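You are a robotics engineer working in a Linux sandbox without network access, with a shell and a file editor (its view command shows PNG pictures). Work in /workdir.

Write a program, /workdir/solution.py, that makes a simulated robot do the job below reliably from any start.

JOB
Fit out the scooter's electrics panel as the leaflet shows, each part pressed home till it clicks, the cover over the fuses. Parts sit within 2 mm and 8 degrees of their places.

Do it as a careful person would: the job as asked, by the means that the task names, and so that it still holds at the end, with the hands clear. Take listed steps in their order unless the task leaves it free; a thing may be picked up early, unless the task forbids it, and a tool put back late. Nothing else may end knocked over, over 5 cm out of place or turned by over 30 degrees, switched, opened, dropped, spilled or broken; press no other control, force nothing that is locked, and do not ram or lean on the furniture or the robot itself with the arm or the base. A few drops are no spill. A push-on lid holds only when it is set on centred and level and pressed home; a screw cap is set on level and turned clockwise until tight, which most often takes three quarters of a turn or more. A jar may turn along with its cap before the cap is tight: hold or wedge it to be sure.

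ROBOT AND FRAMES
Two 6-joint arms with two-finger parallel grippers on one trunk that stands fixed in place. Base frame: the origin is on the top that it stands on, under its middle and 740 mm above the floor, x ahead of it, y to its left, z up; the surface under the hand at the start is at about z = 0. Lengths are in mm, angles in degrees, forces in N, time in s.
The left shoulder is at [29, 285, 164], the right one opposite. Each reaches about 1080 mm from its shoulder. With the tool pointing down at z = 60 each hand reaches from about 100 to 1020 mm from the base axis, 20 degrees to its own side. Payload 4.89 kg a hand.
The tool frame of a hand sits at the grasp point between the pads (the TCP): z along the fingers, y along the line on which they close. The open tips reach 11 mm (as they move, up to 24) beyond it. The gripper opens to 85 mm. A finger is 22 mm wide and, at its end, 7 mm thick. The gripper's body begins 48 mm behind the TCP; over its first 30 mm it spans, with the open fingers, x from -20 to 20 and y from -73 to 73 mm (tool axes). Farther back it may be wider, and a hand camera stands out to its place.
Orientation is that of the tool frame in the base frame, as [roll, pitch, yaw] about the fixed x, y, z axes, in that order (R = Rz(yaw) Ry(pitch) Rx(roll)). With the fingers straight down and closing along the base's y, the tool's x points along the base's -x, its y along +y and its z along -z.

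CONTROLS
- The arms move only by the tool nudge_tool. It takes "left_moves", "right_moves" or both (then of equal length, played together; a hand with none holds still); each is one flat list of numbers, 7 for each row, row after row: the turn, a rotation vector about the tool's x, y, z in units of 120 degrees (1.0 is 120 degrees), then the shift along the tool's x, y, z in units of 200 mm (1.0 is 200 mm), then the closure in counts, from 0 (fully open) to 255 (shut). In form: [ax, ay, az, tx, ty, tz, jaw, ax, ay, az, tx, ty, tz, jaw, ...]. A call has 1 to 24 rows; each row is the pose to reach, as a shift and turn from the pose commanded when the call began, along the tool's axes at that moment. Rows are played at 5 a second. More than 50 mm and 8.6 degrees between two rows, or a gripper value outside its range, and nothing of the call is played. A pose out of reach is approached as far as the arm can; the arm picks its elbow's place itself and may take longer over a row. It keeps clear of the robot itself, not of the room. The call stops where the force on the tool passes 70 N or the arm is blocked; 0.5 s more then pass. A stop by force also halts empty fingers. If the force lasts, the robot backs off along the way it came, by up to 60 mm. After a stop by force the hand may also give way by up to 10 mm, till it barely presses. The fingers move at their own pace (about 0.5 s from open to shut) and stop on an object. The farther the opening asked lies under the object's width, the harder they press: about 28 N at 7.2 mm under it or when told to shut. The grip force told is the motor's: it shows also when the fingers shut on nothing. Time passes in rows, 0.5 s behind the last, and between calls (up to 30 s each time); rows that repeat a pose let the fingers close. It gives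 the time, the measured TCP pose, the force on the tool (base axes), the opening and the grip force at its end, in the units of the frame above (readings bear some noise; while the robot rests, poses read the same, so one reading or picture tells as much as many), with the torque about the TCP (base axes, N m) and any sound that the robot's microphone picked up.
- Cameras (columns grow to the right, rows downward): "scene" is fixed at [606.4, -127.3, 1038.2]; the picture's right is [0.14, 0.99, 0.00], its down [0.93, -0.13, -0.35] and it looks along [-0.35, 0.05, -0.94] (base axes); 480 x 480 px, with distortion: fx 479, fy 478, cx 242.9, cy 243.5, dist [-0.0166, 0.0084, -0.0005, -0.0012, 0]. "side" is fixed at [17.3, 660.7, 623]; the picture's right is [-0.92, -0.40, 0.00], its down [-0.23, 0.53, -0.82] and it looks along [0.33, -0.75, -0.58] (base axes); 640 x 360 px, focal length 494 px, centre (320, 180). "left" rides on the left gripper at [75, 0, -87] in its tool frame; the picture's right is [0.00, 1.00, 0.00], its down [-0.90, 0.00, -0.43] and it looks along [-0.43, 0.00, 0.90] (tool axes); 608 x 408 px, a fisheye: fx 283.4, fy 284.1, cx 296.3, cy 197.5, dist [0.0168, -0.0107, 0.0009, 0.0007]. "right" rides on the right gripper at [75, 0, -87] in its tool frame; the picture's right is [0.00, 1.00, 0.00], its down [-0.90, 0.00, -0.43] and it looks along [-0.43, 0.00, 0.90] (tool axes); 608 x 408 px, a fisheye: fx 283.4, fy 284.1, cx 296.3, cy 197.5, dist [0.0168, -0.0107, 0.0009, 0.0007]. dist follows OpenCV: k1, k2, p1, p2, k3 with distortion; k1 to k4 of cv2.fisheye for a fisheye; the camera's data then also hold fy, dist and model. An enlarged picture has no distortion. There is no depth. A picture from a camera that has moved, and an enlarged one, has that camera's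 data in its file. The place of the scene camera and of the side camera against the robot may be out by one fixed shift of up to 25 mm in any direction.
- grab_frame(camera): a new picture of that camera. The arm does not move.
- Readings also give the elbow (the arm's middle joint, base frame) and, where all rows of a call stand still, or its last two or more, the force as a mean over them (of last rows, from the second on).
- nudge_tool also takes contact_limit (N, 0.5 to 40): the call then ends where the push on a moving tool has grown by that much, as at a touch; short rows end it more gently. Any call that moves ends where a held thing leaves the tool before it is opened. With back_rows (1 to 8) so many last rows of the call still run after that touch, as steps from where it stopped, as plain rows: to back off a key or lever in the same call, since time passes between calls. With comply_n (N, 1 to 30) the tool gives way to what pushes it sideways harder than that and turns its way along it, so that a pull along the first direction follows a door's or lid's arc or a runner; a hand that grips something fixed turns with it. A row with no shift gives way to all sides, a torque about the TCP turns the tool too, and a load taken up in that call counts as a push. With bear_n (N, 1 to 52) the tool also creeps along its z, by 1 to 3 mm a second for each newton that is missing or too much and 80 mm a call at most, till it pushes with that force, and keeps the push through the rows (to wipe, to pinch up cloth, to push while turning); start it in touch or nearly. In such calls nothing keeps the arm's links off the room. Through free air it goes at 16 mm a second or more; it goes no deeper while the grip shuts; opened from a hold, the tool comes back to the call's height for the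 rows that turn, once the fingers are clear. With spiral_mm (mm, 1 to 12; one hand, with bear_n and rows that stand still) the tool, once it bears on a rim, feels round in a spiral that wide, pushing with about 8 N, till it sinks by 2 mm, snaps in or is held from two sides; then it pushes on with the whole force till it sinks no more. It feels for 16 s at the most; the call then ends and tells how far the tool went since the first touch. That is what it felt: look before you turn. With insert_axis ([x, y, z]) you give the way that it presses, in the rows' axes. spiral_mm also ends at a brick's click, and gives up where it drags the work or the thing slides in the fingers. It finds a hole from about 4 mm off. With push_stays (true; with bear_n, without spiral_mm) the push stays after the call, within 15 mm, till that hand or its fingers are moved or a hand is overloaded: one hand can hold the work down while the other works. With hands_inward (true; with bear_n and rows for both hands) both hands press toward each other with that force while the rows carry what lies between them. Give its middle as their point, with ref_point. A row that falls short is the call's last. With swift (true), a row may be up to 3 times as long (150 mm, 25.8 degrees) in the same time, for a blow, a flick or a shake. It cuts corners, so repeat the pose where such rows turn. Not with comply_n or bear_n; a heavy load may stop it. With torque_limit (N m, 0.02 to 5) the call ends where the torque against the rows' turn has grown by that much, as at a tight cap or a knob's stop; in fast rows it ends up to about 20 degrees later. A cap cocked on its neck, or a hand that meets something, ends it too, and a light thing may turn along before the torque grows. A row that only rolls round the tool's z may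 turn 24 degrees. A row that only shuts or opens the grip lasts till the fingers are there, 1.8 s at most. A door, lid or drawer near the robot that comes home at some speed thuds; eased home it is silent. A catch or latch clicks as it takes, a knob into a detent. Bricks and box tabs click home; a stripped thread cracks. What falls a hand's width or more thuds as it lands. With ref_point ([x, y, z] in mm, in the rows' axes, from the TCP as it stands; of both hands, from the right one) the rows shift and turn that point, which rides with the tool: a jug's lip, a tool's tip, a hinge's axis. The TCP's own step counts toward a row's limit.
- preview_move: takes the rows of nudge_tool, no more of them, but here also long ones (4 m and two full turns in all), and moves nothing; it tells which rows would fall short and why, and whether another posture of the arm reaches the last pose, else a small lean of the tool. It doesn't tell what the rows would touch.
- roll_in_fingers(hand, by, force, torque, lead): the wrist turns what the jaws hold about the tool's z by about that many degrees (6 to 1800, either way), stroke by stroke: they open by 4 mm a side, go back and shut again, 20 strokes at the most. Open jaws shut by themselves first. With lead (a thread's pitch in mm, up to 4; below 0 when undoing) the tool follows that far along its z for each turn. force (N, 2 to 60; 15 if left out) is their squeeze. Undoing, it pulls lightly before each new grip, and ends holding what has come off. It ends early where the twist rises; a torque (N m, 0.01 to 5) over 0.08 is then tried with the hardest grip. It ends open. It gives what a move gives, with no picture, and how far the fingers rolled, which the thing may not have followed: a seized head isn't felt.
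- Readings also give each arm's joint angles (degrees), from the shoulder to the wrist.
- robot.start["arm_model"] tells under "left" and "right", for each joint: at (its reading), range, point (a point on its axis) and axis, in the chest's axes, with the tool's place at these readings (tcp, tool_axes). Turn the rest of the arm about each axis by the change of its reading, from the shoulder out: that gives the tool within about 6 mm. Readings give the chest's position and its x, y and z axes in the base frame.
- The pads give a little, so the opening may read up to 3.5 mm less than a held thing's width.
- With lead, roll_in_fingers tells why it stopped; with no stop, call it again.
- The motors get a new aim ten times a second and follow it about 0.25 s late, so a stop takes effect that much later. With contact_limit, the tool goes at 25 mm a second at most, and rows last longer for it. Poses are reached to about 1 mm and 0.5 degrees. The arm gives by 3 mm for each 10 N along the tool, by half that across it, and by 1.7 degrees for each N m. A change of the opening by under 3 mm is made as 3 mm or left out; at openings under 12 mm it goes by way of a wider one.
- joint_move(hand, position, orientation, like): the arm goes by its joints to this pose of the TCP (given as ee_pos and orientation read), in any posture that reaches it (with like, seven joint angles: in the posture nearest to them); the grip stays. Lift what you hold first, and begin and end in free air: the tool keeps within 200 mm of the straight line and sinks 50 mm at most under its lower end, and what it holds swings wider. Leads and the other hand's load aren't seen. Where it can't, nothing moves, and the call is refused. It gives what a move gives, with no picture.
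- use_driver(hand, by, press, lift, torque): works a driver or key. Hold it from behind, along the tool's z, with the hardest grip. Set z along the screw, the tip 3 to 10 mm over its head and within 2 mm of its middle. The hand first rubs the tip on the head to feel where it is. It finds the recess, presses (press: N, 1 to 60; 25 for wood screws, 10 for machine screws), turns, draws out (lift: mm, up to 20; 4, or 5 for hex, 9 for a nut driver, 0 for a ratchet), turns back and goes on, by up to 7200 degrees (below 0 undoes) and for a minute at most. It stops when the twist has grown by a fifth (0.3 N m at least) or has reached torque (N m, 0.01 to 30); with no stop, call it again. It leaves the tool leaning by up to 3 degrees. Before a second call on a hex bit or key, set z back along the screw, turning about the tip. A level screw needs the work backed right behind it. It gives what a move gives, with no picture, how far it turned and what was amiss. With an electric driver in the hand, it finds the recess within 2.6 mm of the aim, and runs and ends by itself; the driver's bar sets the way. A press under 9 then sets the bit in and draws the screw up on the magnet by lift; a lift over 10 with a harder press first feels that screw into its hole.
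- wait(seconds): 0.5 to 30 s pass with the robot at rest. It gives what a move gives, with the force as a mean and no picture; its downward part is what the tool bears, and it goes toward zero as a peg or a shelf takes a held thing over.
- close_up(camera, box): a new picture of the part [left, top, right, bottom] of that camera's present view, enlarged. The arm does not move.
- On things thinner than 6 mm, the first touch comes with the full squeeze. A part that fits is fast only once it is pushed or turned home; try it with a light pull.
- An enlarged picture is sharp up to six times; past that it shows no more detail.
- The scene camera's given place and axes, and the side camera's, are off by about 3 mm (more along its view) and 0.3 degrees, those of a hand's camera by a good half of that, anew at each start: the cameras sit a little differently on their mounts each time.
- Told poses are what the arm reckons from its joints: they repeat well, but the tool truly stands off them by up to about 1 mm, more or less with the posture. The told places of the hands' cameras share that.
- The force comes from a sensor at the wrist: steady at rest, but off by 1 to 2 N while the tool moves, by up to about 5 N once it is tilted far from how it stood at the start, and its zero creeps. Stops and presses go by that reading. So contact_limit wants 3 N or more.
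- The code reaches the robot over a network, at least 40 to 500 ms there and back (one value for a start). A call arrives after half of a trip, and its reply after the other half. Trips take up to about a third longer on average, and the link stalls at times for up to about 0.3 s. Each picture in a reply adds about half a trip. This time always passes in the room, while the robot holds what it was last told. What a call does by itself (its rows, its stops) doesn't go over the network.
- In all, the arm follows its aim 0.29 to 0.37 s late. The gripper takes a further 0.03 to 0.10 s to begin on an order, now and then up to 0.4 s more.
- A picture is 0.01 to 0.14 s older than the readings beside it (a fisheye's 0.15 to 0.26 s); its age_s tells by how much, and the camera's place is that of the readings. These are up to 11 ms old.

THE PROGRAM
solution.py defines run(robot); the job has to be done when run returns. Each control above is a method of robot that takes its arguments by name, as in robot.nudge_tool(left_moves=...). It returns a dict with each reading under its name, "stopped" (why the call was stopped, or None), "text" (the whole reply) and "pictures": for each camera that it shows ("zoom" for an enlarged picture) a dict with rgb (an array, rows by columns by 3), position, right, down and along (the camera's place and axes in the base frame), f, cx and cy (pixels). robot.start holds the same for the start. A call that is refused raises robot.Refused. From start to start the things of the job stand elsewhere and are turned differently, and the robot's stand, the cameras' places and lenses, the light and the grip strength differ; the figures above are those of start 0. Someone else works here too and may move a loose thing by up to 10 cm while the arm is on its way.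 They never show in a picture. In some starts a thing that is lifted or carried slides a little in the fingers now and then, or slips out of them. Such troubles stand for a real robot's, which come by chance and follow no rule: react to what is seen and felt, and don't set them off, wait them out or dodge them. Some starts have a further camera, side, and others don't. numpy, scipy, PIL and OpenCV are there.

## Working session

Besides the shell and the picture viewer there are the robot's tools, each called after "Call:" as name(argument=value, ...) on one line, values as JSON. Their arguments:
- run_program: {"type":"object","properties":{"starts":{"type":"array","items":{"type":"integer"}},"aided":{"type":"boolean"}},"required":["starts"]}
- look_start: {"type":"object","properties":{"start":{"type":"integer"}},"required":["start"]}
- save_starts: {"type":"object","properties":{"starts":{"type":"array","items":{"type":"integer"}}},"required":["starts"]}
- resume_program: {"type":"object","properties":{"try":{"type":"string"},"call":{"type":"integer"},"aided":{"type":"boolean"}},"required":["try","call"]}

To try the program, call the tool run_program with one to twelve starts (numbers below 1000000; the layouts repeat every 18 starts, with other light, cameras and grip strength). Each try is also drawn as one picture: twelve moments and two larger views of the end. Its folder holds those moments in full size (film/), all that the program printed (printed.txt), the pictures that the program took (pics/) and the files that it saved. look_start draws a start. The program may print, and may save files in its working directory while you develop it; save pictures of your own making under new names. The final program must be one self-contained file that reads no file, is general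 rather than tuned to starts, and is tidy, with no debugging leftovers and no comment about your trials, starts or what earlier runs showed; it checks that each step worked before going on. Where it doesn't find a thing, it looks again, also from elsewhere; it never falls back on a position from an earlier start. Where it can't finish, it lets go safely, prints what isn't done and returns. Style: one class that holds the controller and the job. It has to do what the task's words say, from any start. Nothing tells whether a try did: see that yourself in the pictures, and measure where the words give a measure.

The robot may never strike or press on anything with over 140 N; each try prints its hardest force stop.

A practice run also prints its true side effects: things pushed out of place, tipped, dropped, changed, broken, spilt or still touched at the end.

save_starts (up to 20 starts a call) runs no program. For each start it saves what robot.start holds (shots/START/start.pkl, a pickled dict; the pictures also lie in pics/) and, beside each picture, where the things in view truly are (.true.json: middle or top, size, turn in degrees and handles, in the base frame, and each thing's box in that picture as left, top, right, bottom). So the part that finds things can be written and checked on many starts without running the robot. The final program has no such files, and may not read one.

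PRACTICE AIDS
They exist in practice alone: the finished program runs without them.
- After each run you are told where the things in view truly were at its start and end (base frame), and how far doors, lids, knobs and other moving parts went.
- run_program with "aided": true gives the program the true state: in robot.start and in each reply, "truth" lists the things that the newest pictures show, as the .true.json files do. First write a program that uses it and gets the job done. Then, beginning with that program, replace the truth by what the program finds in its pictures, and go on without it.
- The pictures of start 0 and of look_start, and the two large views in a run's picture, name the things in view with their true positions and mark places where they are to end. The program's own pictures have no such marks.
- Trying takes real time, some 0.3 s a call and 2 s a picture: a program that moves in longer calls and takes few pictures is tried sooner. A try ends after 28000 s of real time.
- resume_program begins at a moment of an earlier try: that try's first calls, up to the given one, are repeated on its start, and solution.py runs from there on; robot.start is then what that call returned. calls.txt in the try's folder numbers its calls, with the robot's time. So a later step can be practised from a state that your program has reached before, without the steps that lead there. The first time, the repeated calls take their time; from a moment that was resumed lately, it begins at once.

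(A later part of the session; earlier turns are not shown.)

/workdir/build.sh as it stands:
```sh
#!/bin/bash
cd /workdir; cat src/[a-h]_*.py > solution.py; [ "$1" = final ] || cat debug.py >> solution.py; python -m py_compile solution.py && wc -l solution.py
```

View /workdir/runs/030_start430/film.png

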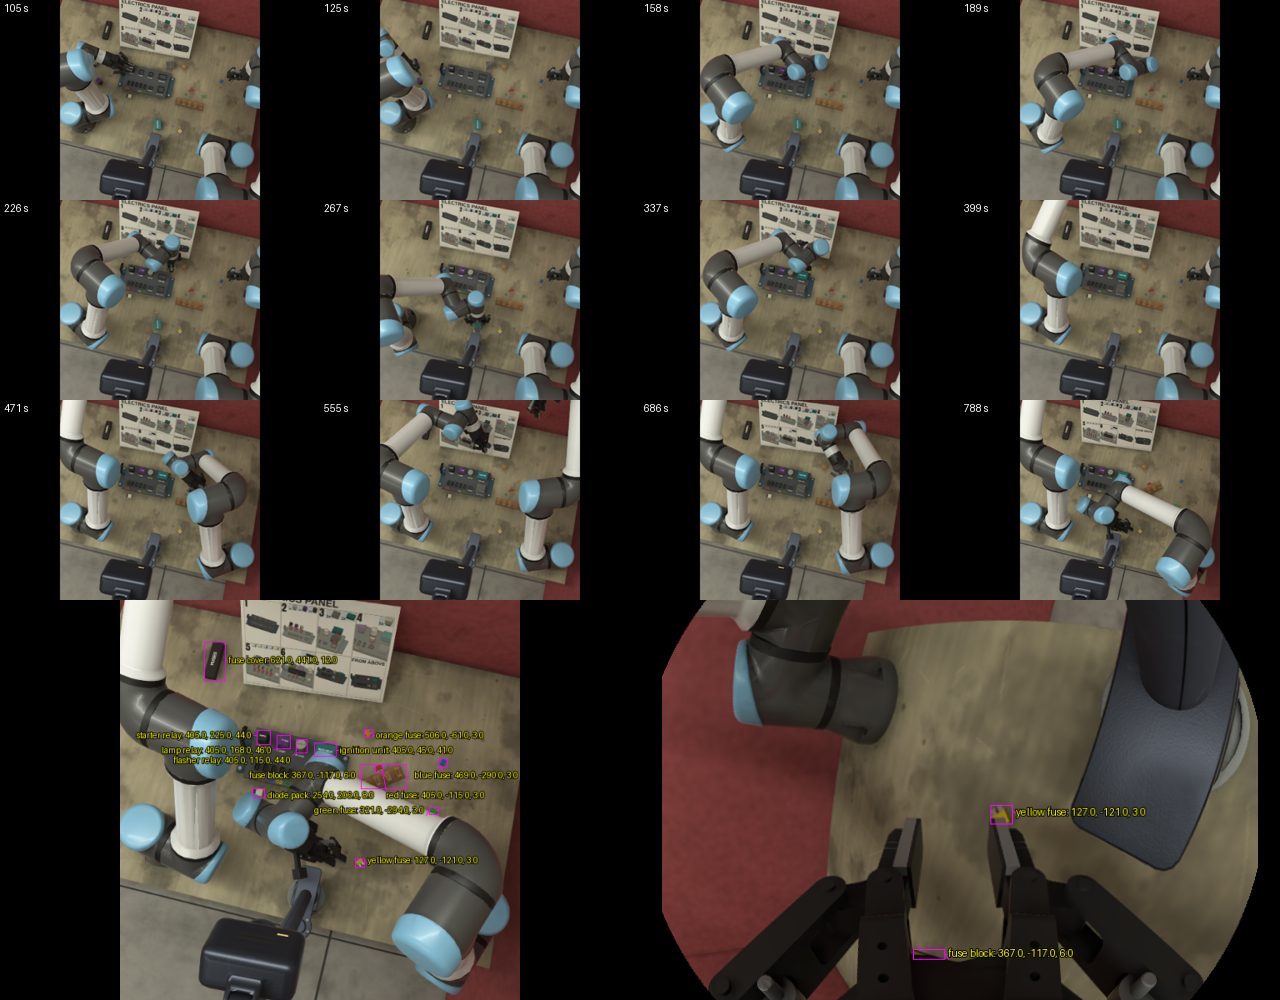

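```bash
cd /workdir && for d in runs/028_start438 runs/029_start430 runs/030_start430; do echo == $d; ls -la --time-style=full-iso $d | head -20; cat $d/printed.txt | tail -5; tail -n 30 $d/log.txt | cut -c1-200; done
```

```text
== runs/028_start438
total 1204
drwxr-xr-x   4 agent agent    4096 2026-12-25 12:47:05.523012914 +0000 .
drwxr-xr-x 131 agent agent    4096 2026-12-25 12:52:03.307023797 +0000 ..
-rw-r--r--   1 agent agent    5036 1970-01-01 00:00:00.000000000 +0000 calls.txt
drwxr-xr-x   2 agent agent    4096 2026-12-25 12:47:05.507012913 +0000 film
-rw-r--r--   1 agent agent 1179926 1970-01-01 00:00:00.000000000 +0000 film.png
-rw-r--r--   1 agent agent    5101 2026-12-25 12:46:31.987011688 +0000 log.txt
drwxr-xr-x   2 agent agent    4096 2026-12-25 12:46:31.959476463 +0000 pics
-rw-r--r--   1 agent agent       0 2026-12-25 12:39:08.436593879 +0000 printed.txt
-rw-r--r--   1 agent agent   16008 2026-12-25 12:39:07.841204684 +0000 solution.py
    {'name': 'diode pack', 'centre': [275.0, -5.0, 39.0], 'size': [22.0, 16.0, 29.0], 'tilt': 1}
[{'name': 'starter relay', 'centre': [355.0, 125.0, 42.0], 'size': [28.0, 28.0, 36.0], 'yaw': 90.0, 'tilt': 1, 'foot_top_z': [24.0, 61.0]}, {'name': 'lamp relay', 'centre': [355.0, 70.0, 43.0], 'size'
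move [295.3, -5.5, 56.9] [-4.7, -1.5, 38.5] []
    {'name': 'starter relay', 'centre': [355.0, 125.0, 42.0], 'size': [28.0, 28.0, 36.0], 'tilt': 1}
    {'name': 'lamp relay', 'centre': [355.0, 70.0, 43.0], 'size': [28.0, 28.0, 36.0], 'tilt': 0}
    {'name': 'flasher relay', 'centre': [355.0, 15.0, 44.0], 'size': [30.0, 30.0, 40.0], 'tilt': 2}
    {'name': 'ignition unit', 'centre': [355.0, -55.0, 39.0], 'size': [56.0, 40.0, 30.0], 'tilt': 0}
    {'name': 'voltage regulator', 'centre': [280.0, -62.0, 40.0], 'size': [44.0, 46.0, 31.0], 'tilt': 0}
    {'name': 'diode pack', 'centre': [275.0, -5.0, 39.0], 'size': [22.0, 16.0, 29.0], 'tilt': 1}
move [295.2, -5.6, 56.5] [-6.4, -1.0, 50.7] []
    {'name': 'starter relay', 'centre': [355.0, 125.0, 42.0], 'size': [28.0, 28.0, 36.0], 'tilt': 1}
    {'name': 'lamp relay', 'centre': [355.0, 70.0, 43.0], 'size': [28.0, 28.0, 36.0], 'tilt': 0}
    {'name': 'flasher relay', 'centre': [354.0, 15.0, 44.0], 'size': [30.0, 30.0, 40.0], 'tilt': 2}
    {'name': 'ignition unit', 'centre': [355.0, -55.0, 39.0], 'size': [56.0, 40.0, 30.0], 'tilt': 0}
    {'name': 'voltage regulator', 'centre': [280.0, -62.0, 40.0], 'size': [44.0, 46.0, 31.0], 'tilt': 0}
    {'name': 'diode pack', 'centre': [275.0, -5.0, 38.0], 'size': [22.0, 16.0, 29.0], 'tilt': 1}
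move [295.3, -5.0, 58.0] [-1.4, -1.2, -1.3] []
    {'name': 'starter relay', 'centre': [355.0, 125.0, 42.0], 'size': [28.0, 28.0, 36.0], 'tilt': 1}
    {'name': 'lamp relay', 'centre': [355.0, 70.0, 43.0], 'size': [28.0, 28.0, 36.0], 'tilt': 0}
    {'name': 'flasher relay', 'centre': [355.0, 15.0, 44.0], 'size': [30.0, 30.0, 40.0], 'tilt': 1}
    {'name': 'ignition unit', 'centre': [355.0, -55.0, 39.0], 'size': [56.0, 40.0, 30.0], 'tilt': 0}
    {'name': 'voltage regulator', 'centre': [280.0, -62.0, 40.0], 'size': [44.0, 46.0, 31.0], 'tilt': 0}
    {'name': 'diode pack', 'centre': [275.0, -5.0, 40.0], 'size': [22.0, 16.0, 29.0], 'tilt': 0}
move [294.5, -4.9, 58.7] [-1.7, -2.2, 2.4] []
    {'name': 'starter relay', 'centre': [355.0, 125.0, 42.0], 'size': [28.0, 28.0, 36.0], 'tilt': 1}
    {'name': 'lamp relay', 'centre': [355.0, 70.0, 43.0], 'size': [28.0, 28.0, 36.0], 'tilt': 0}
    {'name': 'flasher relay', 'centre': [355.0, 15.0, 44.0], 'size': [30.0, 30.0, 40.0], 'tilt': 1}
    {'name': 'ignition unit', 'centre': [355.0, -55.0, 39.0], 'size': [56.0, 40.0, 30.0], 'tilt': 0}
    {'name': 'voltage regulator', 'centre': [280.0, -62.0, 40.0], 'size': [44.0, 46.0, 31.0], 'tilt': 0}
    {'name': 'diode pack', 'centre': [275.0, -5.0, 40.0], 'size': [22.0, 16.0, 29.0], 'tilt': 0}
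== runs/029_start430
total 1248
drwxr-xr-x   4 agent agent    4096 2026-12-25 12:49:48.687018877 +0000 .
drwxr-xr-x 131 agent agent    4096 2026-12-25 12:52:03.307023797 +0000 ..
-rw-r--r--   1 agent agent    1455 1970-01-01 00:00:00.000000000 +0000 calls.txt
drwxr-xr-x   2 agent agent    4096 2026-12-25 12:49:48.659018876 +0000 film
-rw-r--r--   1 agent agent 1235243 1970-01-01 00:00:00.000000000 +0000 film.png
-rw-r--r--   1 agent agent    2905 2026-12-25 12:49:36.615018436 +0000 log.txt
drwxr-xr-x   2 agent agent    4096 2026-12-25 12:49:36.600727987 +0000 pics
-rw-r--r--   1 agent agent       0 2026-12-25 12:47:29.031013773 +0000 printed.txt
-rw-r--r--   1 agent agent   16008 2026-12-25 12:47:28.438741996 +0000 solution.py
    {'name': 'starter relay', 'centre': [405.0, 226.0, 44.0], 'size': [28.0, 28.0, 36.0], 'tilt': 2}
[{'name': 'starter relay', 'centre': [405.0, 226.0, 44.0], 'size': [28.0, 28.0, 36.0], 'yaw': 90.0, 'tilt': 2, 'foot_top_z': [25.0, 62.0]}, {'name': 'lamp relay', 'centre': [297.0, 393.0, 14.0], 'size
move [404.7, 240.6, 57.1] [0.5, 0.4, 17.1] []
    {'name': 'starter relay', 'centre': [405.0, 226.0, 42.0], 'size': [28.0, 28.0, 36.0], 'tilt': 2}
move [404.8, 240.7, 56.8] [-0.9, -1.0, 31.2] []
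    {'name': 'starter relay', 'centre': [405.0, 226.0, 42.0], 'size': [28.0, 28.0, 36.0], 'tilt': 2}
move [404.9, 240.5, 55.5] [-3.0, -2.4, 40.4] []
    {'name': 'starter relay', 'centre': [405.0, 225.0, 42.0], 'size': [28.0, 28.0, 36.0], 'tilt': 1}
move [404.8, 240.2, 53.7] [-3.7, -1.6, 42.6] []
    {'name': 'starter relay', 'centre': [405.0, 225.0, 42.0], 'size': [28.0, 28.0, 36.0], 'tilt': 1}
move [404.6, 239.8, 54.4] [5.0, 0.9, -7.1] []
    {'name': 'starter relay', 'centre': [405.0, 225.0, 42.0], 'size': [28.0, 28.0, 36.0], 'tilt': 1}
move [404.6, 239.8, 54.4] [1.5, 2.4, -0.7] []
    {'name': 'starter relay', 'centre': [405.0, 225.0, 42.0], 'size': [28.0, 28.0, 36.0], 'tilt': 1}
== runs/030_start430
total 1308
drwxr-xr-x   4 agent agent    4096 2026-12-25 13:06:27.027055366 +0000 .
drwxr-xr-x 131 agent agent    4096 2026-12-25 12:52:03.307023797 +0000 ..
-rw-r--r--   1 agent agent   10191 1970-01-01 00:00:00.000000000 +0000 calls.txt
drwxr-xr-x   2 agent agent    4096 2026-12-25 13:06:27.015055365 +0000 film
-rw-r--r--   1 agent agent 1184168 1970-01-01 00:00:00.000000000 +0000 film.png
-rw-r--r--   1 agent agent       0 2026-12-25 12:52:04.259023832 +0000 log.txt
drwxr-xr-x   2 agent agent    4096 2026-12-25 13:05:35.810970904 +0000 pics
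-rw-r--r--   1 agent agent     507 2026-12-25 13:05:36.163053507 +0000 printed.txt
-rw-r--r--   1 agent agent  118264 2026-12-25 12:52:03.313317282 +0000 solution.py
  File "solution.py", line 2173, in run
    s = PanelJob.__new__(PanelJob); vars(s).update(best); s.robot = robot; s.now.update(robot.start); JOB[0] = s
                                    ~~~~~~~~~~~~~~^^^^^^
TypeError: 'NoneType' object is not iterable
```

```bash
cd /workdir && cat src/f_job.py; cat src/d_plan.py | head -150
```

```text
class Setback(Exception):
    """A step has not worked."""


class Lost(Setback):
    """A part is nowhere to be seen."""


class PanelJob:
    """The controller and the job."""

    def __init__(self, robot):
        self.robot, self.now = robot, dict(robot.start)
        self.arms = {hand: arm_of(robot.start, hand) for hand in SIDE}
        self.lenses = {hand: view_of(robot.start["pictures"][hand]) for hand in SIDE}
        self.jaws = dict.fromkeys(SIDE, OPEN)
        self.mounts = {hand: np.zeros(3) for hand in SIDE}
        self.clicked = self.popped = False
        # The room. Till the leaflet is found, all that lies ahead counts as being as tall as it.
        self.panel = self.leaflet = self.block = self.edges = None
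        self.tall_things = [(shift(500, 0, 130), np.array([380.0, 900, 130]), 0.0)]
        self.table_tones = {}
        # The parts: those seen lying about, the one in a hand, those in their seats, and hints at those gone astray.
        self.loose, self.hold, self.fitted, self.leads = {}, None, {}, {}
        # What is not to be repeated: places looked from, poses that failed, and parts laid down or missed.
        self.eyes, self.shunned, self.regripped, self.missed = [], [], [], []

    # ------------------------------------------------------------ moving

    def call(self, control, **arguments):
        """Uses one of the robot's controls, and notes the readings and the sounds."""
        try:
            reply = getattr(self.robot, control)(**arguments)
        except self.robot.Refused as refusal:
            raise Setback(f"{control} was refused: {refusal}") from None
        self.now.update(reply)
        self.clicked |= "snap" in reply["text"] or "click" in reply["text"]
        self.popped |= "pop" in reply["text"]
        return reply

    def tool(self, hand):
        rotation = Rotation.from_euler("xyz", self.now[hand + "_orientation"], degrees=True)
        return pose_of(rotation.as_matrix(), self.now[hand + "_ee_pos"])

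    def joints(self, hand):
        return np.delete(np.array(self.now[hand + "_joint angles"], float), 2)

    def opening(self, hand):
        return float(np.clip(self.now[hand + "_opening"], 0, OPEN))

    def play(self, hand, poses, **options):
        """One call's rows. A part that has left the fingers meanwhile is given up as lost."""
        back, counts = inverse(self.tool(hand)), np.clip((85.7 - self.jaws[hand]) / 0.3387, 0, 255)
        rows = [(*rotation_vector(back @ pose) / 120, *(back @ pose)[:3, 3] / 200, counts) for pose in poses]
        reply = self.call("nudge_tool", **{hand + "_moves": np.ravel(rows).tolist()}, **options)
        if self.hold and self.hold.hand == hand and self.opening(hand) < 3:
            self.leads[self.hold.name], self.hold = self.tool(hand)[:3, 3] * [1, 1, 0], None
            raise Setback("it has left the fingers")
        return reply

    def follow(self, hand, poses, **options):
        """Takes the tool through poses that lie a row apart, and checks that it arrives."""
        poses = [*poses, poses[-1]]
        while poses:
            here = self.tool(hand)
            rows = list(itertools.takewhile(lambda pose: apart(here, pose)[1] < 150, poses[:24]))
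            stopped, poses = self.play(hand, rows, **options)["stopped"], poses[len(rows):]
            if np.greater(apart(self.tool(hand), rows[-1]), (2.5 if stopped else 12, 6)).any():
                self.play(hand, [self.tool(hand)] * 3)
                self.shunned.append((hand, rows[-1]))
                raise Setback(f"the {hand} arm did not get through")

    def glide(self, hand, goal, **options):
        """Moves the tool in a straight line."""
        here = self.tool(hand)
        count = int(np.max(np.divide(apart(here, goal), ROW))) + 1
        self.follow(hand, [between(here, goal, (k + 1) / count) for k in range(count)], **options)

    def settle(self, hand, goal, **options):
        """Moves the tool in a straight line and takes out what error remains."""
        self.glide(hand, goal, **options)
        for _ in range(2):
            if not self.now["stopped"] and np.greater(apart(self.tool(hand), goal), (0.35, 0.3)).any():
                self.glide(hand, goal, **options)

    def rise(self, hand, height):
        self.glide(hand, shift(z=height) @ self.tool(hand))

    def set_jaws(self, hand, opening):
        self.jaws[hand] = opening
        self.play(hand, [self.tool(hand)] * 3)

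    def travel(self, hand, goal, opening=None):
        """Takes a hand to a pose on a clear way, with the other hand parked.

        The jaws are first brought to `opening`, at a place where they have room for that.
        """
        other = OTHER[hand]
        if apart(self.tool(other), PARK[other])[0] > 20:
            self.follow(other, self.route(other, PARK[other]))
        if opening is not None and abs(opening - self.opening(hand)) > 1.5:
            widths, room = np.linspace(*sorted((opening, self.opening(hand))), 4), self.room()
            fingers = [solid for width in widths for solid in finger_solids(width)]
            places = (shift(z=height) @ self.tool(hand) for height in (0, 30, 60, 120))
            self.travel(hand, next((place for place in places
                                    if self.crowding(hand, shift(z=-8) @ place, fingers, room) < np.inf), PARK[hand]))
            self.set_jaws(hand, opening)
        if np.greater(apart(self.tool(hand), goal), (2, 1)).any():
            self.follow(hand, self.route(hand, goal))

    # ------------------------------------------------------------ keeping clear

    def whereabouts(self):
        return {**{name: found.pose for name, found in self.loose.items()},
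                **{name: self.panel @ seat for name, seat in self.fitted.items()}}

    def flat_things(self, without=None, margin=1.5, sockets=SOCKETS):
        """Obstacles for the panel, the fuse block, the leaflet's foot and the parts."""
        if self.block is None:
            return []
        things = (widened(placed(self.panel, PANEL_BULK) + placed(self.block, BLOCK), margin)
                  + widened(placed(self.panel, sockets), min(margin, 0))
                  + widened(placed(self.leaflet @ SHEET_LEAN, [SHEET_FOOT]), margin))
        for name, pose in self.whereabouts().items():
            if name != without:
                hull = placed(pose, hull_of(PARTS[name]))
                things += widened(hull, margin) if name in self.fitted else grown(hull, max(margin, 0))
        return things

    def room(self, without=None, travelling=False):
        """For each hand, what it has to keep clear of; the table comes first."""
        things = TABLE + self.flat_things(without) + grown(self.tall_things, 8) + grown(POST, 4)
        if travelling:
            things += grown(TABLE, 28)
        if self.edges:
            ahead, left, right = np.add(self.edges, 500)
            things += [(pose, np.full(3, 500.0), 0.0)
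                       for pose in (shift(ahead, 0, 400), shift(400, left, 400), shift(400, -right, 400))]
        room = {}
        for hand, arm in self.arms.items():
            joints = self.joints(hand) if travelling else arm_joints(arm, PARK[hand])
            room[OTHER[hand]] = stacked(things + grown(trunk_obstacles(arm, joints) + limb_obstacles(arm, joints), 20))
        return room

    def gaps(self, hand, joints, tool, fingers, room):
        """The gaps to each obstacle from the fingers, and from the hand and the arm."""
        arm, hand_body = self.arms[hand], hand_balls(tool, 2 * fingers[-3].centre[1])
        own = stacked(grown(trunk_obstacles(arm, joints), 25))
        wide = [ball_gaps(np.vstack([hand_body, arm_balls(arm, joints)]), room[hand]).min(axis=1),
                ball_gaps(hand_body, own).min(axis=1), box_gaps(tool, fingers, own)]
        return box_gaps(tool, fingers, room[hand]), np.concatenate(wide)

    def crowding(self, hand, tool, fingers, room):
        """The cost of a tool pose; endless where it is out of reach or meets something."""
        joints = arm_joints(self.arms[hand], tool, spare=7.0)
        if joints is None:
            return np.inf
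        fine, wide = self.gaps(hand, joints, tool, fingers, room)
        if min(fine.min(), wide.min()) < 0:
            return np.inf
        return (np.maximum(1 - fine[1:] / 4, 0) ** 2).sum() + 1.5 * max(1 - wide.min() / 15, 0) ** 2

    def route(self, hand, goal):
        """The tool poses on a short way to a goal that keeps the hand and what it holds clear.

        A part is carried over the bare table as far as may be, where it is best to pick up again.
        """
        arm, start, fingers = self.arms[hand], self.tool(hand), finger_solids(self.opening(hand))
        hold = self.hold if self.hold and self.hold.hand == hand else None
        room, first, last = self.room(travelling=True), self.joints(hand), arm_joints(arm, goal, spare=1.0)
        bypass = [shift(*apply(self.panel, place) - (tool @ hold.pose)[:3, 3]) @ tool
                  for place in BYPASS for tool in (start, between(start, goal, 0.5), goal)] if hold else []

        def margins(joints, tool):
            carried = [box_gaps(tool @ hold.pose, hull_of(PARTS[hold.name]), room[hand])] if hold else []
            return np.concatenate([*self.gaps(hand, joints, tool, fingers, room), *carried])

        def free(joints):
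            return posture_holds(arm, joints) and (margins(joints, arm_frames(arm, joints)[3]) >= least).all()

        def passable(a, b):
            steps = joint_path(arm, a, b)
            return all((margins(*step) >= least).all() for step in steps[::-3] + steps)

        def by_stopovers(strays):
            stops, weights = np.array([first, last, *filter(free, stopovers(arm, first, last, bypass, strays))]), 1.0
            if hold:
                places = np.array([(arm_frames(arm, joints)[3] @ hold.pose)[:3, 3] for joints in stops])
                weights += 4 * share_over(places, placed(self.panel, PANEL_BULK) + placed(self.block, BLOCK[:1]), 25)
            return shortest_way(stops, weights, passable)

        def by_trees(rounds):
            return straightened(grown_way(first, last, free, rounds), passable)

        searches = (by_stopovers, 0, 14), (by_stopovers, 120, 14), (by_trees, 1000, 12), (by_trees, 3000, 4)
        for search, effort, spare in searches if last is not None else ():
            least = np.minimum(np.minimum(margins(first, start), margins(last, goal)) - 1.5, spare)
            if legs := [joint_path(arm, a, b) for a, b in itertools.pairwise(search(effort))]:
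                return [tool for leg in legs for _, tool in leg + leg[-1:]][:-2] + [goal]
        self.shunned.append((hand, goal))
        raise Setback("there is no clear way")

    # ------------------------------------------------------------ planning grips

    def dislike(self, hand, tool):
        """The cost that a pose has from the failures at it or above it."""
        return SHUNNED_COST * sum(side == hand and np.linalg.norm(pose[:2, 3] - tool[:2, 3]) < 25
                                  and apart(pose, tool)[1] < 12 for side, pose in self.shunned)

    def access(self, hand, tool, width, room):
        """The cost of bringing the fingers straight down to a pose and away, and how much wider they may open."""
        if not from_above(tool, width):
            return np.inf, 0
        best = np.inf, 0
        for slack, extra in ((13, 0.0), (7, 0.6), (4.5, 1.5)):
            cost = extra + 0.7 * (np.degrees(np.arccos(min(1.0, -tool[2, 2]))) / 60) ** 2
            for height, weight in ((0, 1.0), (20, 0.3), (HOVER + 5, 0.3)):
                if cost < best[0]:
                    cost += weight * self.crowding(hand, shift(z=height) @ tool, finger_sweep(width, slack), room)
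            best = min(best, (cost, slack))
        return best[0] + self.dislike(hand, tool), best[1]

    def pick_option(self, name, hand, grasp, pose, room):
        """What it costs to take a part that lies at `pose` in one way; it should be in view of the hand's camera."""
        tool = levelled(PARTS[name], pose) @ grasp.pose
        cost, slack = self.access(hand, tool, grasp.width, room)
        if cost < np.inf:
            eye, middle = apply(shift(z=HOVER) @ tool, CAMERA), middle_of(PARTS[name], pose)
            sight = np.column_stack([np.linspace(middle, eye, 30), np.zeros(30)])
            cost += 3.0 * (ball_gaps(sight, room[hand]).min() < -1) + overreach(hand, middle)
        return Record(hand=hand, grasp=grasp, tool=tool, held=inverse(tool) @ pose, slack=slack, cost=cost + grasp.cost)

    def pick_options(self, name, pose, room):
        options = [self.pick_option(name, hand, grasp, pose, room) for hand in SIDE for grasp in grasps_of(name)]
        return sorted((option for option in options if option.cost < np.inf), key=lambda option: option.cost)

    def seat_option(self, name, hand, held, width, room):
        """The best way to seat a part that has the pose `held` in the tool's frame."""
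        options = [(self.access(hand, shift(z=0.6) @ self.panel @ seat @ inverse(held), width, room), seat)
                   for seat in seats_of(PARTS[name])]
        (cost, slack), seat = min(options, key=lambda option: option[0])
        # A fuse that is held by its flat faces slides and swings between the pads under a slanting push.
        return Record(pose=seat, slack=slack, cost=cost + 8 * (width < 10 and abs(held[2, 2]) < 0.8))

    def good_rests(self, name, near, room):
        """(cost, pose) of places on the table; the best are those from which a part can go straight to its seat."""
        seatable = [(self.seat_option(name, hand, inverse(grasp.pose), grasp.width, room).cost, hand, grasp)
                    for hand in SIDE for grasp in grasps_of(name) if grasp.pose[2, 2] < -0.45 and grasp.cost < 1.15]
        seatable.sort(key=lambda option: option[0] + option[2].cost)
        spots, rests = free_spots(PARTS[name], near, room), []
        for stance in stances(PARTS[name]):
            if PARTS[name].kind == "fuse" and stance.pose[2, 2] > 0.5:  # It does not stay standing on its blades.
                continue
            usable = [(cost, hand, grasp) for cost, hand, grasp in seatable
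                      if cost < np.inf and from_above(stance.pose @ grasp.pose, grasp.width)][:6]
            for spot, yaw in itertools.product(spots, range(0, 360, 30)):
                pose = shift(*spot) @ turn("z", yaw) @ stance.pose
                cost = min([DEAD_END_COST] + [cost + self.pick_option(name, hand, grasp, pose, room).cost
                                              for cost, hand, grasp in usable])
                rests.append((cost + max(0, stance.tallness - 1) ** 1.5 + np.linalg.norm(spot - near[:2]) / 400, pose))
        return sorted(rests, key=lambda rest: rest[0])

    def rest_option(self, name, hand, held, width, rests, room):
        """The best way to lay a held part down for a new grip."""
        part, best = PARTS[name], Record(cost=np.inf)
        level = turn("z", -bearing(held[int(abs(held[1, 2]) < 0.7)]) * part.solids[0].round)
        for (outlook, rest), way in itertools.product(rests, ways_of(part)):
            if outlook < best.cost:
                cost, slack = self.access(hand, shift(z=0.5) @ rest @ way @ level @ inverse(held), width, room)
                if cost + outlook < best.cost:
                    best = Record(pose=rest @ way @ level, slack=slack, cost=cost + outlook)
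        return best

    def plan_pick(self, name):
        """The best way to take a part: one that seats it at once, or else one that lays it down better."""
        pose, room = self.loose[name].pose, self.room(name)
        options, best, least = self.pick_options(name, pose, room), None, np.inf
        for option in options:
            if option.cost < least:
                cost = option.cost + self.seat_option(name, option.hand, option.held, option.grasp.width, room).cost
                if cost < least:
                    best, least, option.direct = option, cost, True
        regrip = REGRIP_COST * (1 + self.regripped.count(name))
        if options and least > options[0].cost + regrip + 2:
            rests = self.good_rests(name, pose[:3, 3], room)
            for option in options[:30]:
                if rests and option.cost + rests[0][0] + regrip < least:
                    rest = self.rest_option(name, option.hand, option.held, option.grasp.width, rests, room)
                    if option.cost + rest.cost + regrip < least:
                        best, least, option.direct = option, option.cost + rest.cost + regrip, False
        if best:
            best.total = least
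        return best

    def drag_ways(self, name, room):
        """(cost, shift) of the ways along which a part may be drawn to where it has more room."""
        part, pose, things = PARTS[name], levelled(PARTS[name], self.loose[name].pose), room["left"]
        bottom, ways = bounds(part.solids, pose)[0][2], []
        tops = things.poses[:, 2, 3] + (np.abs(things.poses[:, 2, :3]) * things.half).sum(axis=1) + things.radius
        walls, needs = tops > bottom + 2.5, np.clip(12 + 0.6 * (tops - bottom), 15, 70)

        def gaps(way):
            return np.min([box_gaps(shift(*way) @ pose, hull_of(part), stack) for stack in room.values()], axis=0)

        least = np.minimum(gaps([0, 0, 0]), 2) - 1
        for angle in range(0, 360, 15):
            fall = 0.0
            for length in (5, 10, 16, 24, 34, 46, 60, 75, 90):
                way = length * turn("z", angle)[:3, 0]
                left = gaps(way)
                if (left < least)[walls].any() or fall > 3 and length > 60:
                    break
                beyond = middle_of(part, pose) + way * (1 + 6 / length)
                plumb = np.array([[*beyond[:2], z, 0] for z in np.arange(bottom, -2, -1)])
                fall = max(fall, np.argmax(ball_gaps(plumb, things)[~walls].min(axis=0) < 0))
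                ways.append((6 * (np.maximum(1 - left / needs, 0)[walls] ** 2).sum() + length / 60 + fall / 7, way))
        return sorted((option for option in ways if np.linalg.norm(option[1]) > 8), key=lambda option: option[0])

    def plan_drag(self, name):
        """The best way to move a part into the open with the shut finger tips: from behind it, or else on top of it."""
        part, pose, room, plans = PARTS[name], self.loose[name].pose, self.room(name), []

        def cost_at(hand, tool, way=(0, 0, 0)):
            return self.crowding(hand, shift(*way) @ tool, finger_sweep(0, 0), room)

        def within_reach(poses, on_top):
            touches = (Record(cost=cost + cost_at(hand, tool) + self.dislike(hand, tool), hand=hand, tool=tool,
                              on_top=on_top) for cost, tool in poses for hand in SIDE)
            return itertools.islice((touch for touch in touches if touch.cost < np.inf
                                     and cost_at(touch.hand, touch.tool, (0, 0, HOVER)) < np.inf), 150)

        tops = list(within_reach([(cost + 3, tool) for cost, tool in fingertip_poses(part, pose)], True))
        for merit, way in self.drag_ways(name, room)[:40]:
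            if len(plans) > 11:
                break
            touches = tops + list(within_reach(pushing_poses(part, pose, way), False))
            length = np.linalg.norm(way)
            for touch in sorted(touches, key=lambda touch: touch.cost):
                # A part follows the tips on its top only by about half, and not far.
                stroke = way + (min(0.8 * length, 15) if touch.on_top else 3) * unit(way)
                steps = [share * stroke for share in (1, 0.5, 0.25, 0.75)] + [stroke + [0, 0, HOVER]]
                if all(cost_at(touch.hand, touch.tool, step) < np.inf for step in steps):
                    picks = self.pick_options(name, shift(*way) @ pose, room)
                    total = (touch.cost + merit + touch.on_top * max(length - 24, 0) / 15
                             + min([DEAD_END_COST] + [pick.cost for pick in picks]) / 2)
                    plans.append(Record(**vars(touch), way=way, stroke=stroke, total=total))
                    break
        return min(plans, key=lambda plan: plan.total, default=None)


# ---------------------------------------------------------------- charts: pictures laid onto the table's plane

# Per colour: the direction in which it lies from the table's in the plane of redness and blueness, the tolerance of
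# that direction, and the least distance.
HUES = {"red": (6, 28, 0.42), "orange": (-50, 22, 0.42), "yellow": (-92, 19, 0.4), "green": (-150, 22, 0.3),
        "teal": (168, 18, 0.3), "blue": (122, 24, 0.42), "purple": (68, 24, 0.36), "brown": (-28, 42, 0.1)}
# Per neutral colour: the range of its brighter patches against the table, and the share of it that doesn't mirror it.
SHADES = {"black": (-9, -0.2, 0.9), "white": (0.15, 9, 0.85), "metal": (0.15, 9, 0.55), "grey": (-9, 9, 0.65)}
# On the panel and the fuse block a part's colour has to be this much stronger, since they are tinted themselves.
VIVID = 1.25
AROUND = unit(list(itertools.product((-1, 0, 1), repeat=3)))


def footprint(eye, points, height=0.0):
    """Where the rays from the eye through points reach a height."""
    points = np.asarray(points, float)
    return eye + (points - eye) * (eye[2] - height) / np.maximum(eye[2] - points[..., 2:], 10)


def cells_of(chart, points):
    """The (column, row) of the cells that points hide from the chart's camera."""
    return (footprint(chart.eye, points) - chart.points[0, 0])[..., 1::-1] / chart.cell


def shadow(chart, obstacles, margin=0.0):
    """The cells that obstacles, grown by `margin`, hide from the chart's camera."""
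    mask = np.zeros(chart.points.shape[:2], np.uint8)
    for pose, half, radius in obstacles:
        core = apply(pose, lattice(Record(half=half, centre=0), 60))
        points = (core[:, None] + AROUND * (radius + margin)).reshape(-1, 3)
        points = points[points[:, 2] < chart.eye[2] - 12]
        points[:, 2] = np.maximum(points[:, 2], 0)
        if len(points):
            cv2.fillConvexPoly(mask, cv2.convexHull(cells_of(chart, points).round().astype(np.int32)), 1)
    return mask > 0


def chart_of(view, obstacles, middle=(420, 0), half=(420, 800), cell=2.0):
    """Lays a view onto a piece of the table's plane: which cells it shows past the obstacles, and their tones."""
    spans = [np.arange(middle[k] - half[k], middle[k] + half[k], cell) for k in range(2)]
    points = np.stack(np.meshgrid(*spans, [0], indexing="ij"), -1)[:, :, 0]
    chart = Record(eye=view.pose[:3, 3], cell=cell, points=points)
    pixels, rays = project(view, points), unit(points - chart.eye)
    covered = shadow(chart, [*view.blinds, *obstacles], 3)
    chart.seen = in_picture(view, pixels) & (rays @ view.pose[:3, 2] > 0.5) & ~covered
    chart.steep = rays[..., 2] < -0.45
    smooth = blurred(view.rgb, max(0.8, 0.4 * cell * scale_at(view, [*middle[:2], 0])))
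    chart.tones = tones_of(sample(smooth, pixels) + 4)
    return chart


def table_tone(chart):
    """The tone of the bare table, which is the yellowest of the large surfaces."""
    tones = chart.tones[chart.seen & chart.steep]
    low, high = np.percentile(tones[:, 2], (5, 40))
    return np.median(tones[(tones[:, 2] >= low) & (tones[:, 2] <= high)], axis=0)


def colour_mask(chart, colour, vivid=1.0):
    """The cells of a colour. "table" is the bare table; black, white and all between count as one."""
    _, red, blue = (chart.tones - chart.table).transpose(2, 0, 1)
    if colour == "table":
        return chart.seen & (np.abs(red - 0.04) < 0.16) & (np.abs(blue) < 0.11)
    if colour in HUES:
        hue, width, least = HUES[colour]
        return chart.seen & (abs(wrapped(bearing([red, blue]) - hue)) < width) & (np.hypot(red, blue) > vivid * least)
    return chart.seen & (np.abs(red) < 0.2) & (blue < 0.36) & (blue - 0.4 * np.maximum(red, 0) > 0.085)


def disc(chart, diameter):
    return cv2.getStructuringElement(cv2.MORPH_ELLIPSE, (int(diameter / chart.cell) | 1,) * 2)


def blobs(chart, mask, thinnest, least):
    """(middle, radius) of each patch that is `thinnest` across and `least` square millimetres large, largest first."""
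    patches = cv2.morphologyEx(mask.astype(np.uint8), cv2.MORPH_CLOSE, np.ones((3, 3)))
    patches = cv2.morphologyEx(patches, cv2.MORPH_OPEN, disc(chart, thinnest))
    contours = cv2.findContours(patches, cv2.RETR_EXTERNAL, cv2.CHAIN_APPROX_NONE)[0]
    circles = [cv2.minEnclosingCircle(contour) for contour in sorted(contours, key=cv2.contourArea, reverse=True)
               if (cv2.contourArea(contour) + len(contour) / 2) * chart.cell ** 2 >= least]
    return [(chart.points[0, 0] + chart.cell * np.array([row, column, 0]), chart.cell * radius)
            for (column, row), radius in circles]


def cover_scores(charts, colour, inside, outside, poses):
    """For each pose, how well the points `inside` have a colour in the charts and those `outside` have not."""
    points = np.vstack([inside, outside])
    signs = np.concatenate([np.full(len(inside), 1 / len(inside)), np.full(len(outside), -1 / len(outside))])
    moved = (points @ poses[:, :3, :3].transpose(0, 2, 1) + poses[:, None, :3, 3]).astype(np.float32)
    scores = np.zeros(len(poses))
    for chart in charts:
        votes = blurred((2 * colour_mask(chart, colour) - 1) * chart.seen, 2.5)
        scores += sample(np.pad(votes[1:-1, 1:-1], 1), cells_of(chart, moved)) @ signs
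    return scores


def pose_grid(xs, ys, yaws):
    return np.array([shift(x, y) @ heading for heading in [turn("z", yaw) for yaw in yaws] for x in xs for y in ys])


def faces(charts, colour, frame, size, poses):
    """Yields the likely poses of a thing with a face of one colour, of `size` and in the x-y plane of `frame`."""
    corners = np.array([(x, y, 0) for x in np.linspace(-1, 1, 5) for y in np.linspace(-1, 1, 7)
                        if max(abs(x), abs(y)) == 1])
    half = np.array([*size, 0]) / 2
    inside, outside = apply(frame, corners * (half - 8)), apply(frame, corners * (half + 14))
    scores, steps = cover_scores(charts, colour, inside, outside, poses), np.arange(-12, 13, 3.0)
    for _ in range(6):
        pose = poses[scores.argmax()]
        near = pose @ pose_grid(steps, steps, range(-8, 9))
        yield near[cover_scores(charts, colour, inside, outside, near).argmax()]
        scores[np.linalg.norm(poses[:, :3, 3] - pose[:3, 3], axis=1) < 45] = -np.inf


def fixture(views, solids, guesses, turns=(0,)):
    """The best fit of a large thing that stands near one of the guesses."""
    found = [fit([view], solids, pose, [8, 8, 0, 0, 0, 4], reach=4) for guess in guesses for view in views
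             for pose in sweep([view], solids, [about(guess[:3, 3], turn("z", whole + fine)) @ guess for whole in turns
                                              for fine in range(-6, 7, 3)], 20, 2)[:2]]
    for result in found:
        result.score *= min(1.0, result.share / 0.7)
    return max(found, key=lambda result: result.score, default=Record(pose=None, score=0.0))


def table_edges(charts):
    """How far the bare table reaches ahead, to the left and to the right."""
    bare = sum(colour_mask(chart, "table").astype(float) for chart in charts)
    seen = sum(chart.seen.astype(float) for chart in charts)
    x, y = charts[0].points[..., 0], charts[0].points[..., 1]
    edges = []
    for along, band in ((x, np.abs(y) < 480), (y, np.abs(x - 370) < 180), (-y, np.abs(x - 370) < 180)):
        steps = np.maximum((along[band] - 400) // 6, 0).astype(int)
        shown, plain = np.bincount(steps, seen[band]), np.bincount(steps, bare[band])
        good, bad = (shown > 40) & (plain > 0.5 * shown), (shown > 40) & (plain < 0.4 * shown)
        end = np.flatnonzero(bad[2:] & bad[1:-1] & bad[:-2]).min(initial=len(bad))
        edges.append(403.0 + 6 * np.flatnonzero(good[:end]).max(initial=0))
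    return edges


# ---------------------------------------------------------------- recognising the parts


def middle_of(part, pose):
    return apply(pose, part.solids[0].centre)


def stances(part):
    """The ways in which a part can rest over the origin, with the period of each in yaw and how tall it stands."""
```

```bash
cd /workdir && ./build.sh && tail -n 3 solution.py && awk 'length>120' src/*.py | wc -l && python unused.py
```

```text
2165 solution.py
    try: _run(robot)
    except Exception: log('CRASH', traceback.format_exc()); _print('CRASH', traceback.format_exc()[-600:])
    log('END cpu %.0f' % time.process_time())
0
unused method __init__
unused fn _
unused fn _
unused fn _
unused fn _
unused fn _
unused fn _
unused fn _
unused fn _
unused fn _
unused fn _
unused fn _
unused fn _
unused fn _
unused fn _
unused fn _
unused fn _
unused fn _
unused fn _
unused fn _
unused fn _
unused fn _
unused arg _ s
unused arg _ s
unused arg _ s
unused arg _ s
unused arg _ s
unused attr verbose
unused attr verbose
unused attr verbose
unused attr verbose
['__init__']
```

Call:
run_program(starts=[512,513,514,515])

```text
start 512: the program ran to its end; ended at 1314 s after 781 calls; force stops 0; side effects: none; picture: runs/031_start512/film.png
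truly, at the start (base frame, mm): starter relay middle [106.0, -3.0, 14.0], turned -74.0 degrees; lamp relay middle [199.0, 14.0, 14.0], turned 144.0 degrees; flasher relay middle [640.0, 171.0, 15.0], turned 79.0 degrees; ignition unit middle [345.0, -278.0, 15.0], turned -144.0 degrees; voltage regulator middle [434.0, -227.0, 16.0], turned -97.0 degrees; diode pack middle [480.0, 219.0, 8.0], turned -95.0 degrees; orange fuse middle [428.0, -296.0, 3.0], turned -134.0 degrees; red fuse middle [360.0, -357.0, 3.0], turned -169.0 degrees; blue fuse middle [170.0, -70.0, 3.0], turned 69.0 degrees; yellow fuse middle [443.0, -76.0, 3.0], turned -16.0 degrees; green fuse middle [141.0, -274.0, 3.0], turned -23.0 degrees; fuse cover middle [111.0, 137.0, 12.0], turned 129.0 degrees; leaflet middle [602.0, -109.0, 133.0], turned -96.0 degrees; fuse block middle [240.0, -290.0, 6.0], turned -90.0 degrees
truly, at the end (base frame, mm): starter relay middle [355.0, 75.0, 42.0], turned -90.0 degrees; lamp relay middle [355.0, 20.0, 42.0], turned -90.0 degrees; flasher relay middle [355.0, -35.0, 44.0], turned -90.0 degrees; ignition unit middle [355.0, -105.0, 39.0], turned 90.0 degrees; voltage regulator middle [280.0, -112.0, 40.0], turned 90.0 degrees; diode pack middle [275.0, -55.0, 38.0], turned -90.0 degrees; orange fuse middle [275.0, 75.0, 33.0], turned 89.0 degrees; red fuse middle [275.0, 51.0, 33.0], turned 90.0 degrees; blue fuse middle [275.0, 27.0, 33.0], turned 90.0 degrees; yellow fuse middle [275.0, 3.0, 34.0], turned 90.0 degrees; green fuse middle [275.0, -21.0, 33.0], turned 89.0 degrees; fuse cover middle [275.0, 27.0, 36.0], turned -90.0 degrees
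starter relay: it has left the fingers
starter relay: it does not click home

start 513: the program ran to its end; ended at 1146 s after 628 calls; force stops 0; side effects: none; picture: runs/031_start513/film.png
truly, at the start (base frame, mm): starter relay middle [211.0, 58.0, 14.0], turned -96.0 degrees; lamp relay middle [259.0, 301.0, 14.0], turned 8.0 degrees; flasher relay middle [153.0, 354.0, 15.0], turned -89.0 degrees; ignition unit middle [309.0, -174.0, 15.0], turned 173.0 degrees; voltage regulator middle [186.0, 144.0, 16.0], turned 91.0 degrees; diode pack middle [134.0, 80.0, 8.0], turned 165.0 degrees; orange fuse middle [421.0, -308.0, 3.0], turned -26.0 degrees; red fuse middle [84.0, -196.0, 3.0], turned -166.0 degrees; blue fuse middle [252.0, -350.0, 3.0], turned -109.0 degrees; yellow fuse middle [176.0, -140.0, 3.0], turned -84.0 degrees; green fuse middle [291.0, -316.0, 3.0], turned 86.0 degrees; fuse cover middle [386.0, 358.0, 12.0], turned -18.0 degrees; leaflet middle [549.0, 65.0, 133.0], turned -85.0 degrees
truly, at the end (base frame, mm): starter relay middle [355.0, 175.0, 42.0], turned -90.0 degrees; lamp relay middle [355.0, 120.0, 42.0], turned -91.0 degrees; flasher relay middle [355.0, 65.0, 44.0], turned -180.0 degrees; ignition unit middle [355.0, -5.0, 39.0], turned 90.0 degrees; voltage regulator middle [280.0, -12.0, 40.0], turned 90.0 degrees; diode pack middle [275.0, 45.0, 38.0], turned -90.0 degrees; orange fuse middle [275.0, 175.0, 33.0], turned 90.0 degrees; red fuse middle [275.0, 151.0, 33.0], turned 90.0 degrees; blue fuse middle [275.0, 127.0, 33.0], turned 90.0 degrees; yellow fuse middle [275.0, 103.0, 33.0], turned 90.0 degrees; green fuse middle [275.0, 79.0, 33.0], turned 90.0 degrees; fuse cover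 middle [275.0, 127.0, 36.0], turned -90.0 degrees
starter relay: it is not where it was

start 514: the program ran to its end; ended at 983 s after 571 calls; force stops 0; side effects: none; picture: runs/031_start514/film.png
truly, at the start (base frame, mm): starter relay middle [496.0, 156.0, 14.0], turned -28.0 degrees; lamp relay middle [467.0, 273.0, 14.0], turned -51.0 degrees; flasher relay middle [183.0, -78.0, 15.0], turned 116.0 degrees; ignition unit middle [491.0, -95.0, 15.0], turned 119.0 degrees; voltage regulator middle [490.0, -203.0, 16.0], turned -20.0 degrees; diode pack middle [127.0, 245.0, 8.0], turned 155.0 degrees; orange fuse middle [137.0, -220.0, 3.0], turned -8.0 degrees; red fuse middle [237.0, -105.0, 3.0], turned -117.0 degrees; blue fuse middle [378.0, -227.0, 3.0], turned 19.0 degrees; yellow fuse middle [219.0, -258.0, 3.0], turned -128.0 degrees; green fuse middle [232.0, 23.0, 3.0], turned -33.0 degrees; fuse cover middle [340.0, 317.0, 12.0], turned -112.0 degrees; leaflet middle [662.0, 38.0, 133.0], turned -89.0 degrees; fuse block middle [290.0, -240.0, 6.0], turned -90.0 degrees
truly, at the end (base frame, mm): starter relay middle [405.0, 125.0, 42.0], turned -180.0 degrees; lamp relay middle [405.0, 70.0, 42.0], turned -179.0 degrees; flasher relay middle [405.0, 15.0, 44.0], turned 180.0 degrees; ignition unit middle [405.0, -55.0, 39.0], turned -90.0 degrees; voltage regulator middle [330.0, -62.0, 40.0], turned -90.0 degrees; diode pack middle [325.0, -5.0, 38.0], turned -90.0 degrees; orange fuse middle [325.0, 125.0, 33.0], turned 91.0 degrees; red fuse middle [325.0, 101.0, 33.0], turned 90.0 degrees; blue fuse middle [325.0, 77.0, 33.0], turned 91.0 degrees; yellow fuse middle [325.0, 53.0, 33.0], turned 90.0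 degrees; green fuse middle [325.0, 29.0, 33.0], turned 90.0 degrees; fuse cover middle [325.0, 77.0, 36.0], turned 90.0 degrees

start 515: the program ran to its end; ended at 1257 s after 653 calls; force stops 0; side effects: none; picture: runs/031_start515/film.png
truly, at the start (base frame, mm): starter relay middle [309.0, 316.0, 14.0], turned 128.0 degrees; lamp relay middle [293.0, 423.0, 14.0], turned 3.0 degrees; flasher relay middle [160.0, 206.0, 15.0], turned -112.0 degrees; ignition unit middle [99.0, 37.0, 15.0], turned 51.0 degrees; voltage regulator middle [276.0, -399.0, 16.0], turned 13.0 degrees; diode pack middle [409.0, 114.0, 8.0], turned -157.0 degrees; orange fuse middle [268.0, -342.0, 3.0], turned 36.0 degrees; red fuse middle [164.0, 111.0, 3.0], turned 176.0 degrees; blue fuse middle [449.0, -187.0, 3.0], turned 127.0 degrees; yellow fuse middle [310.0, -132.0, 3.0], turned 34.0 degrees; green fuse middle [176.0, -118.0, 3.0], turned -8.0 degrees; fuse cover middle [446.0, 358.0, 12.0], turned 81.0 degrees; leaflet middle [604.0, 205.0, 133.0], turned -90.0 degrees; fuse block middle [240.0, -190.0, 6.0], turned -90.0 degrees
truly, at the end (base frame, mm): starter relay middle [355.0, 175.0, 42.0], turned 90.0 degrees; lamp relay middle [355.0, 120.0, 42.0], turned 0.0 degrees; flasher relay middle [355.0, 65.0, 44.0], turned 180.0 degrees; ignition unit middle [355.0, -5.0, 39.0], turned 90.0 degrees; voltage regulator middle [280.0, -12.0, 40.0], turned 90.0 degrees; diode pack middle [275.0, 45.0, 38.0], turned -90.0 degrees; red fuse middle [275.0, 151.0, 33.0], turned 90.0 degrees; yellow fuse middle [275.0, 103.0, 33.0], turned 90.0 degrees; green fuse middle [275.0, 79.0, 33.0], turned 91.0 degrees; fuse cover middle [275.0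, 127.0, 36.0], turned -90.0 degrees
lamp relay: it is not where it was
```

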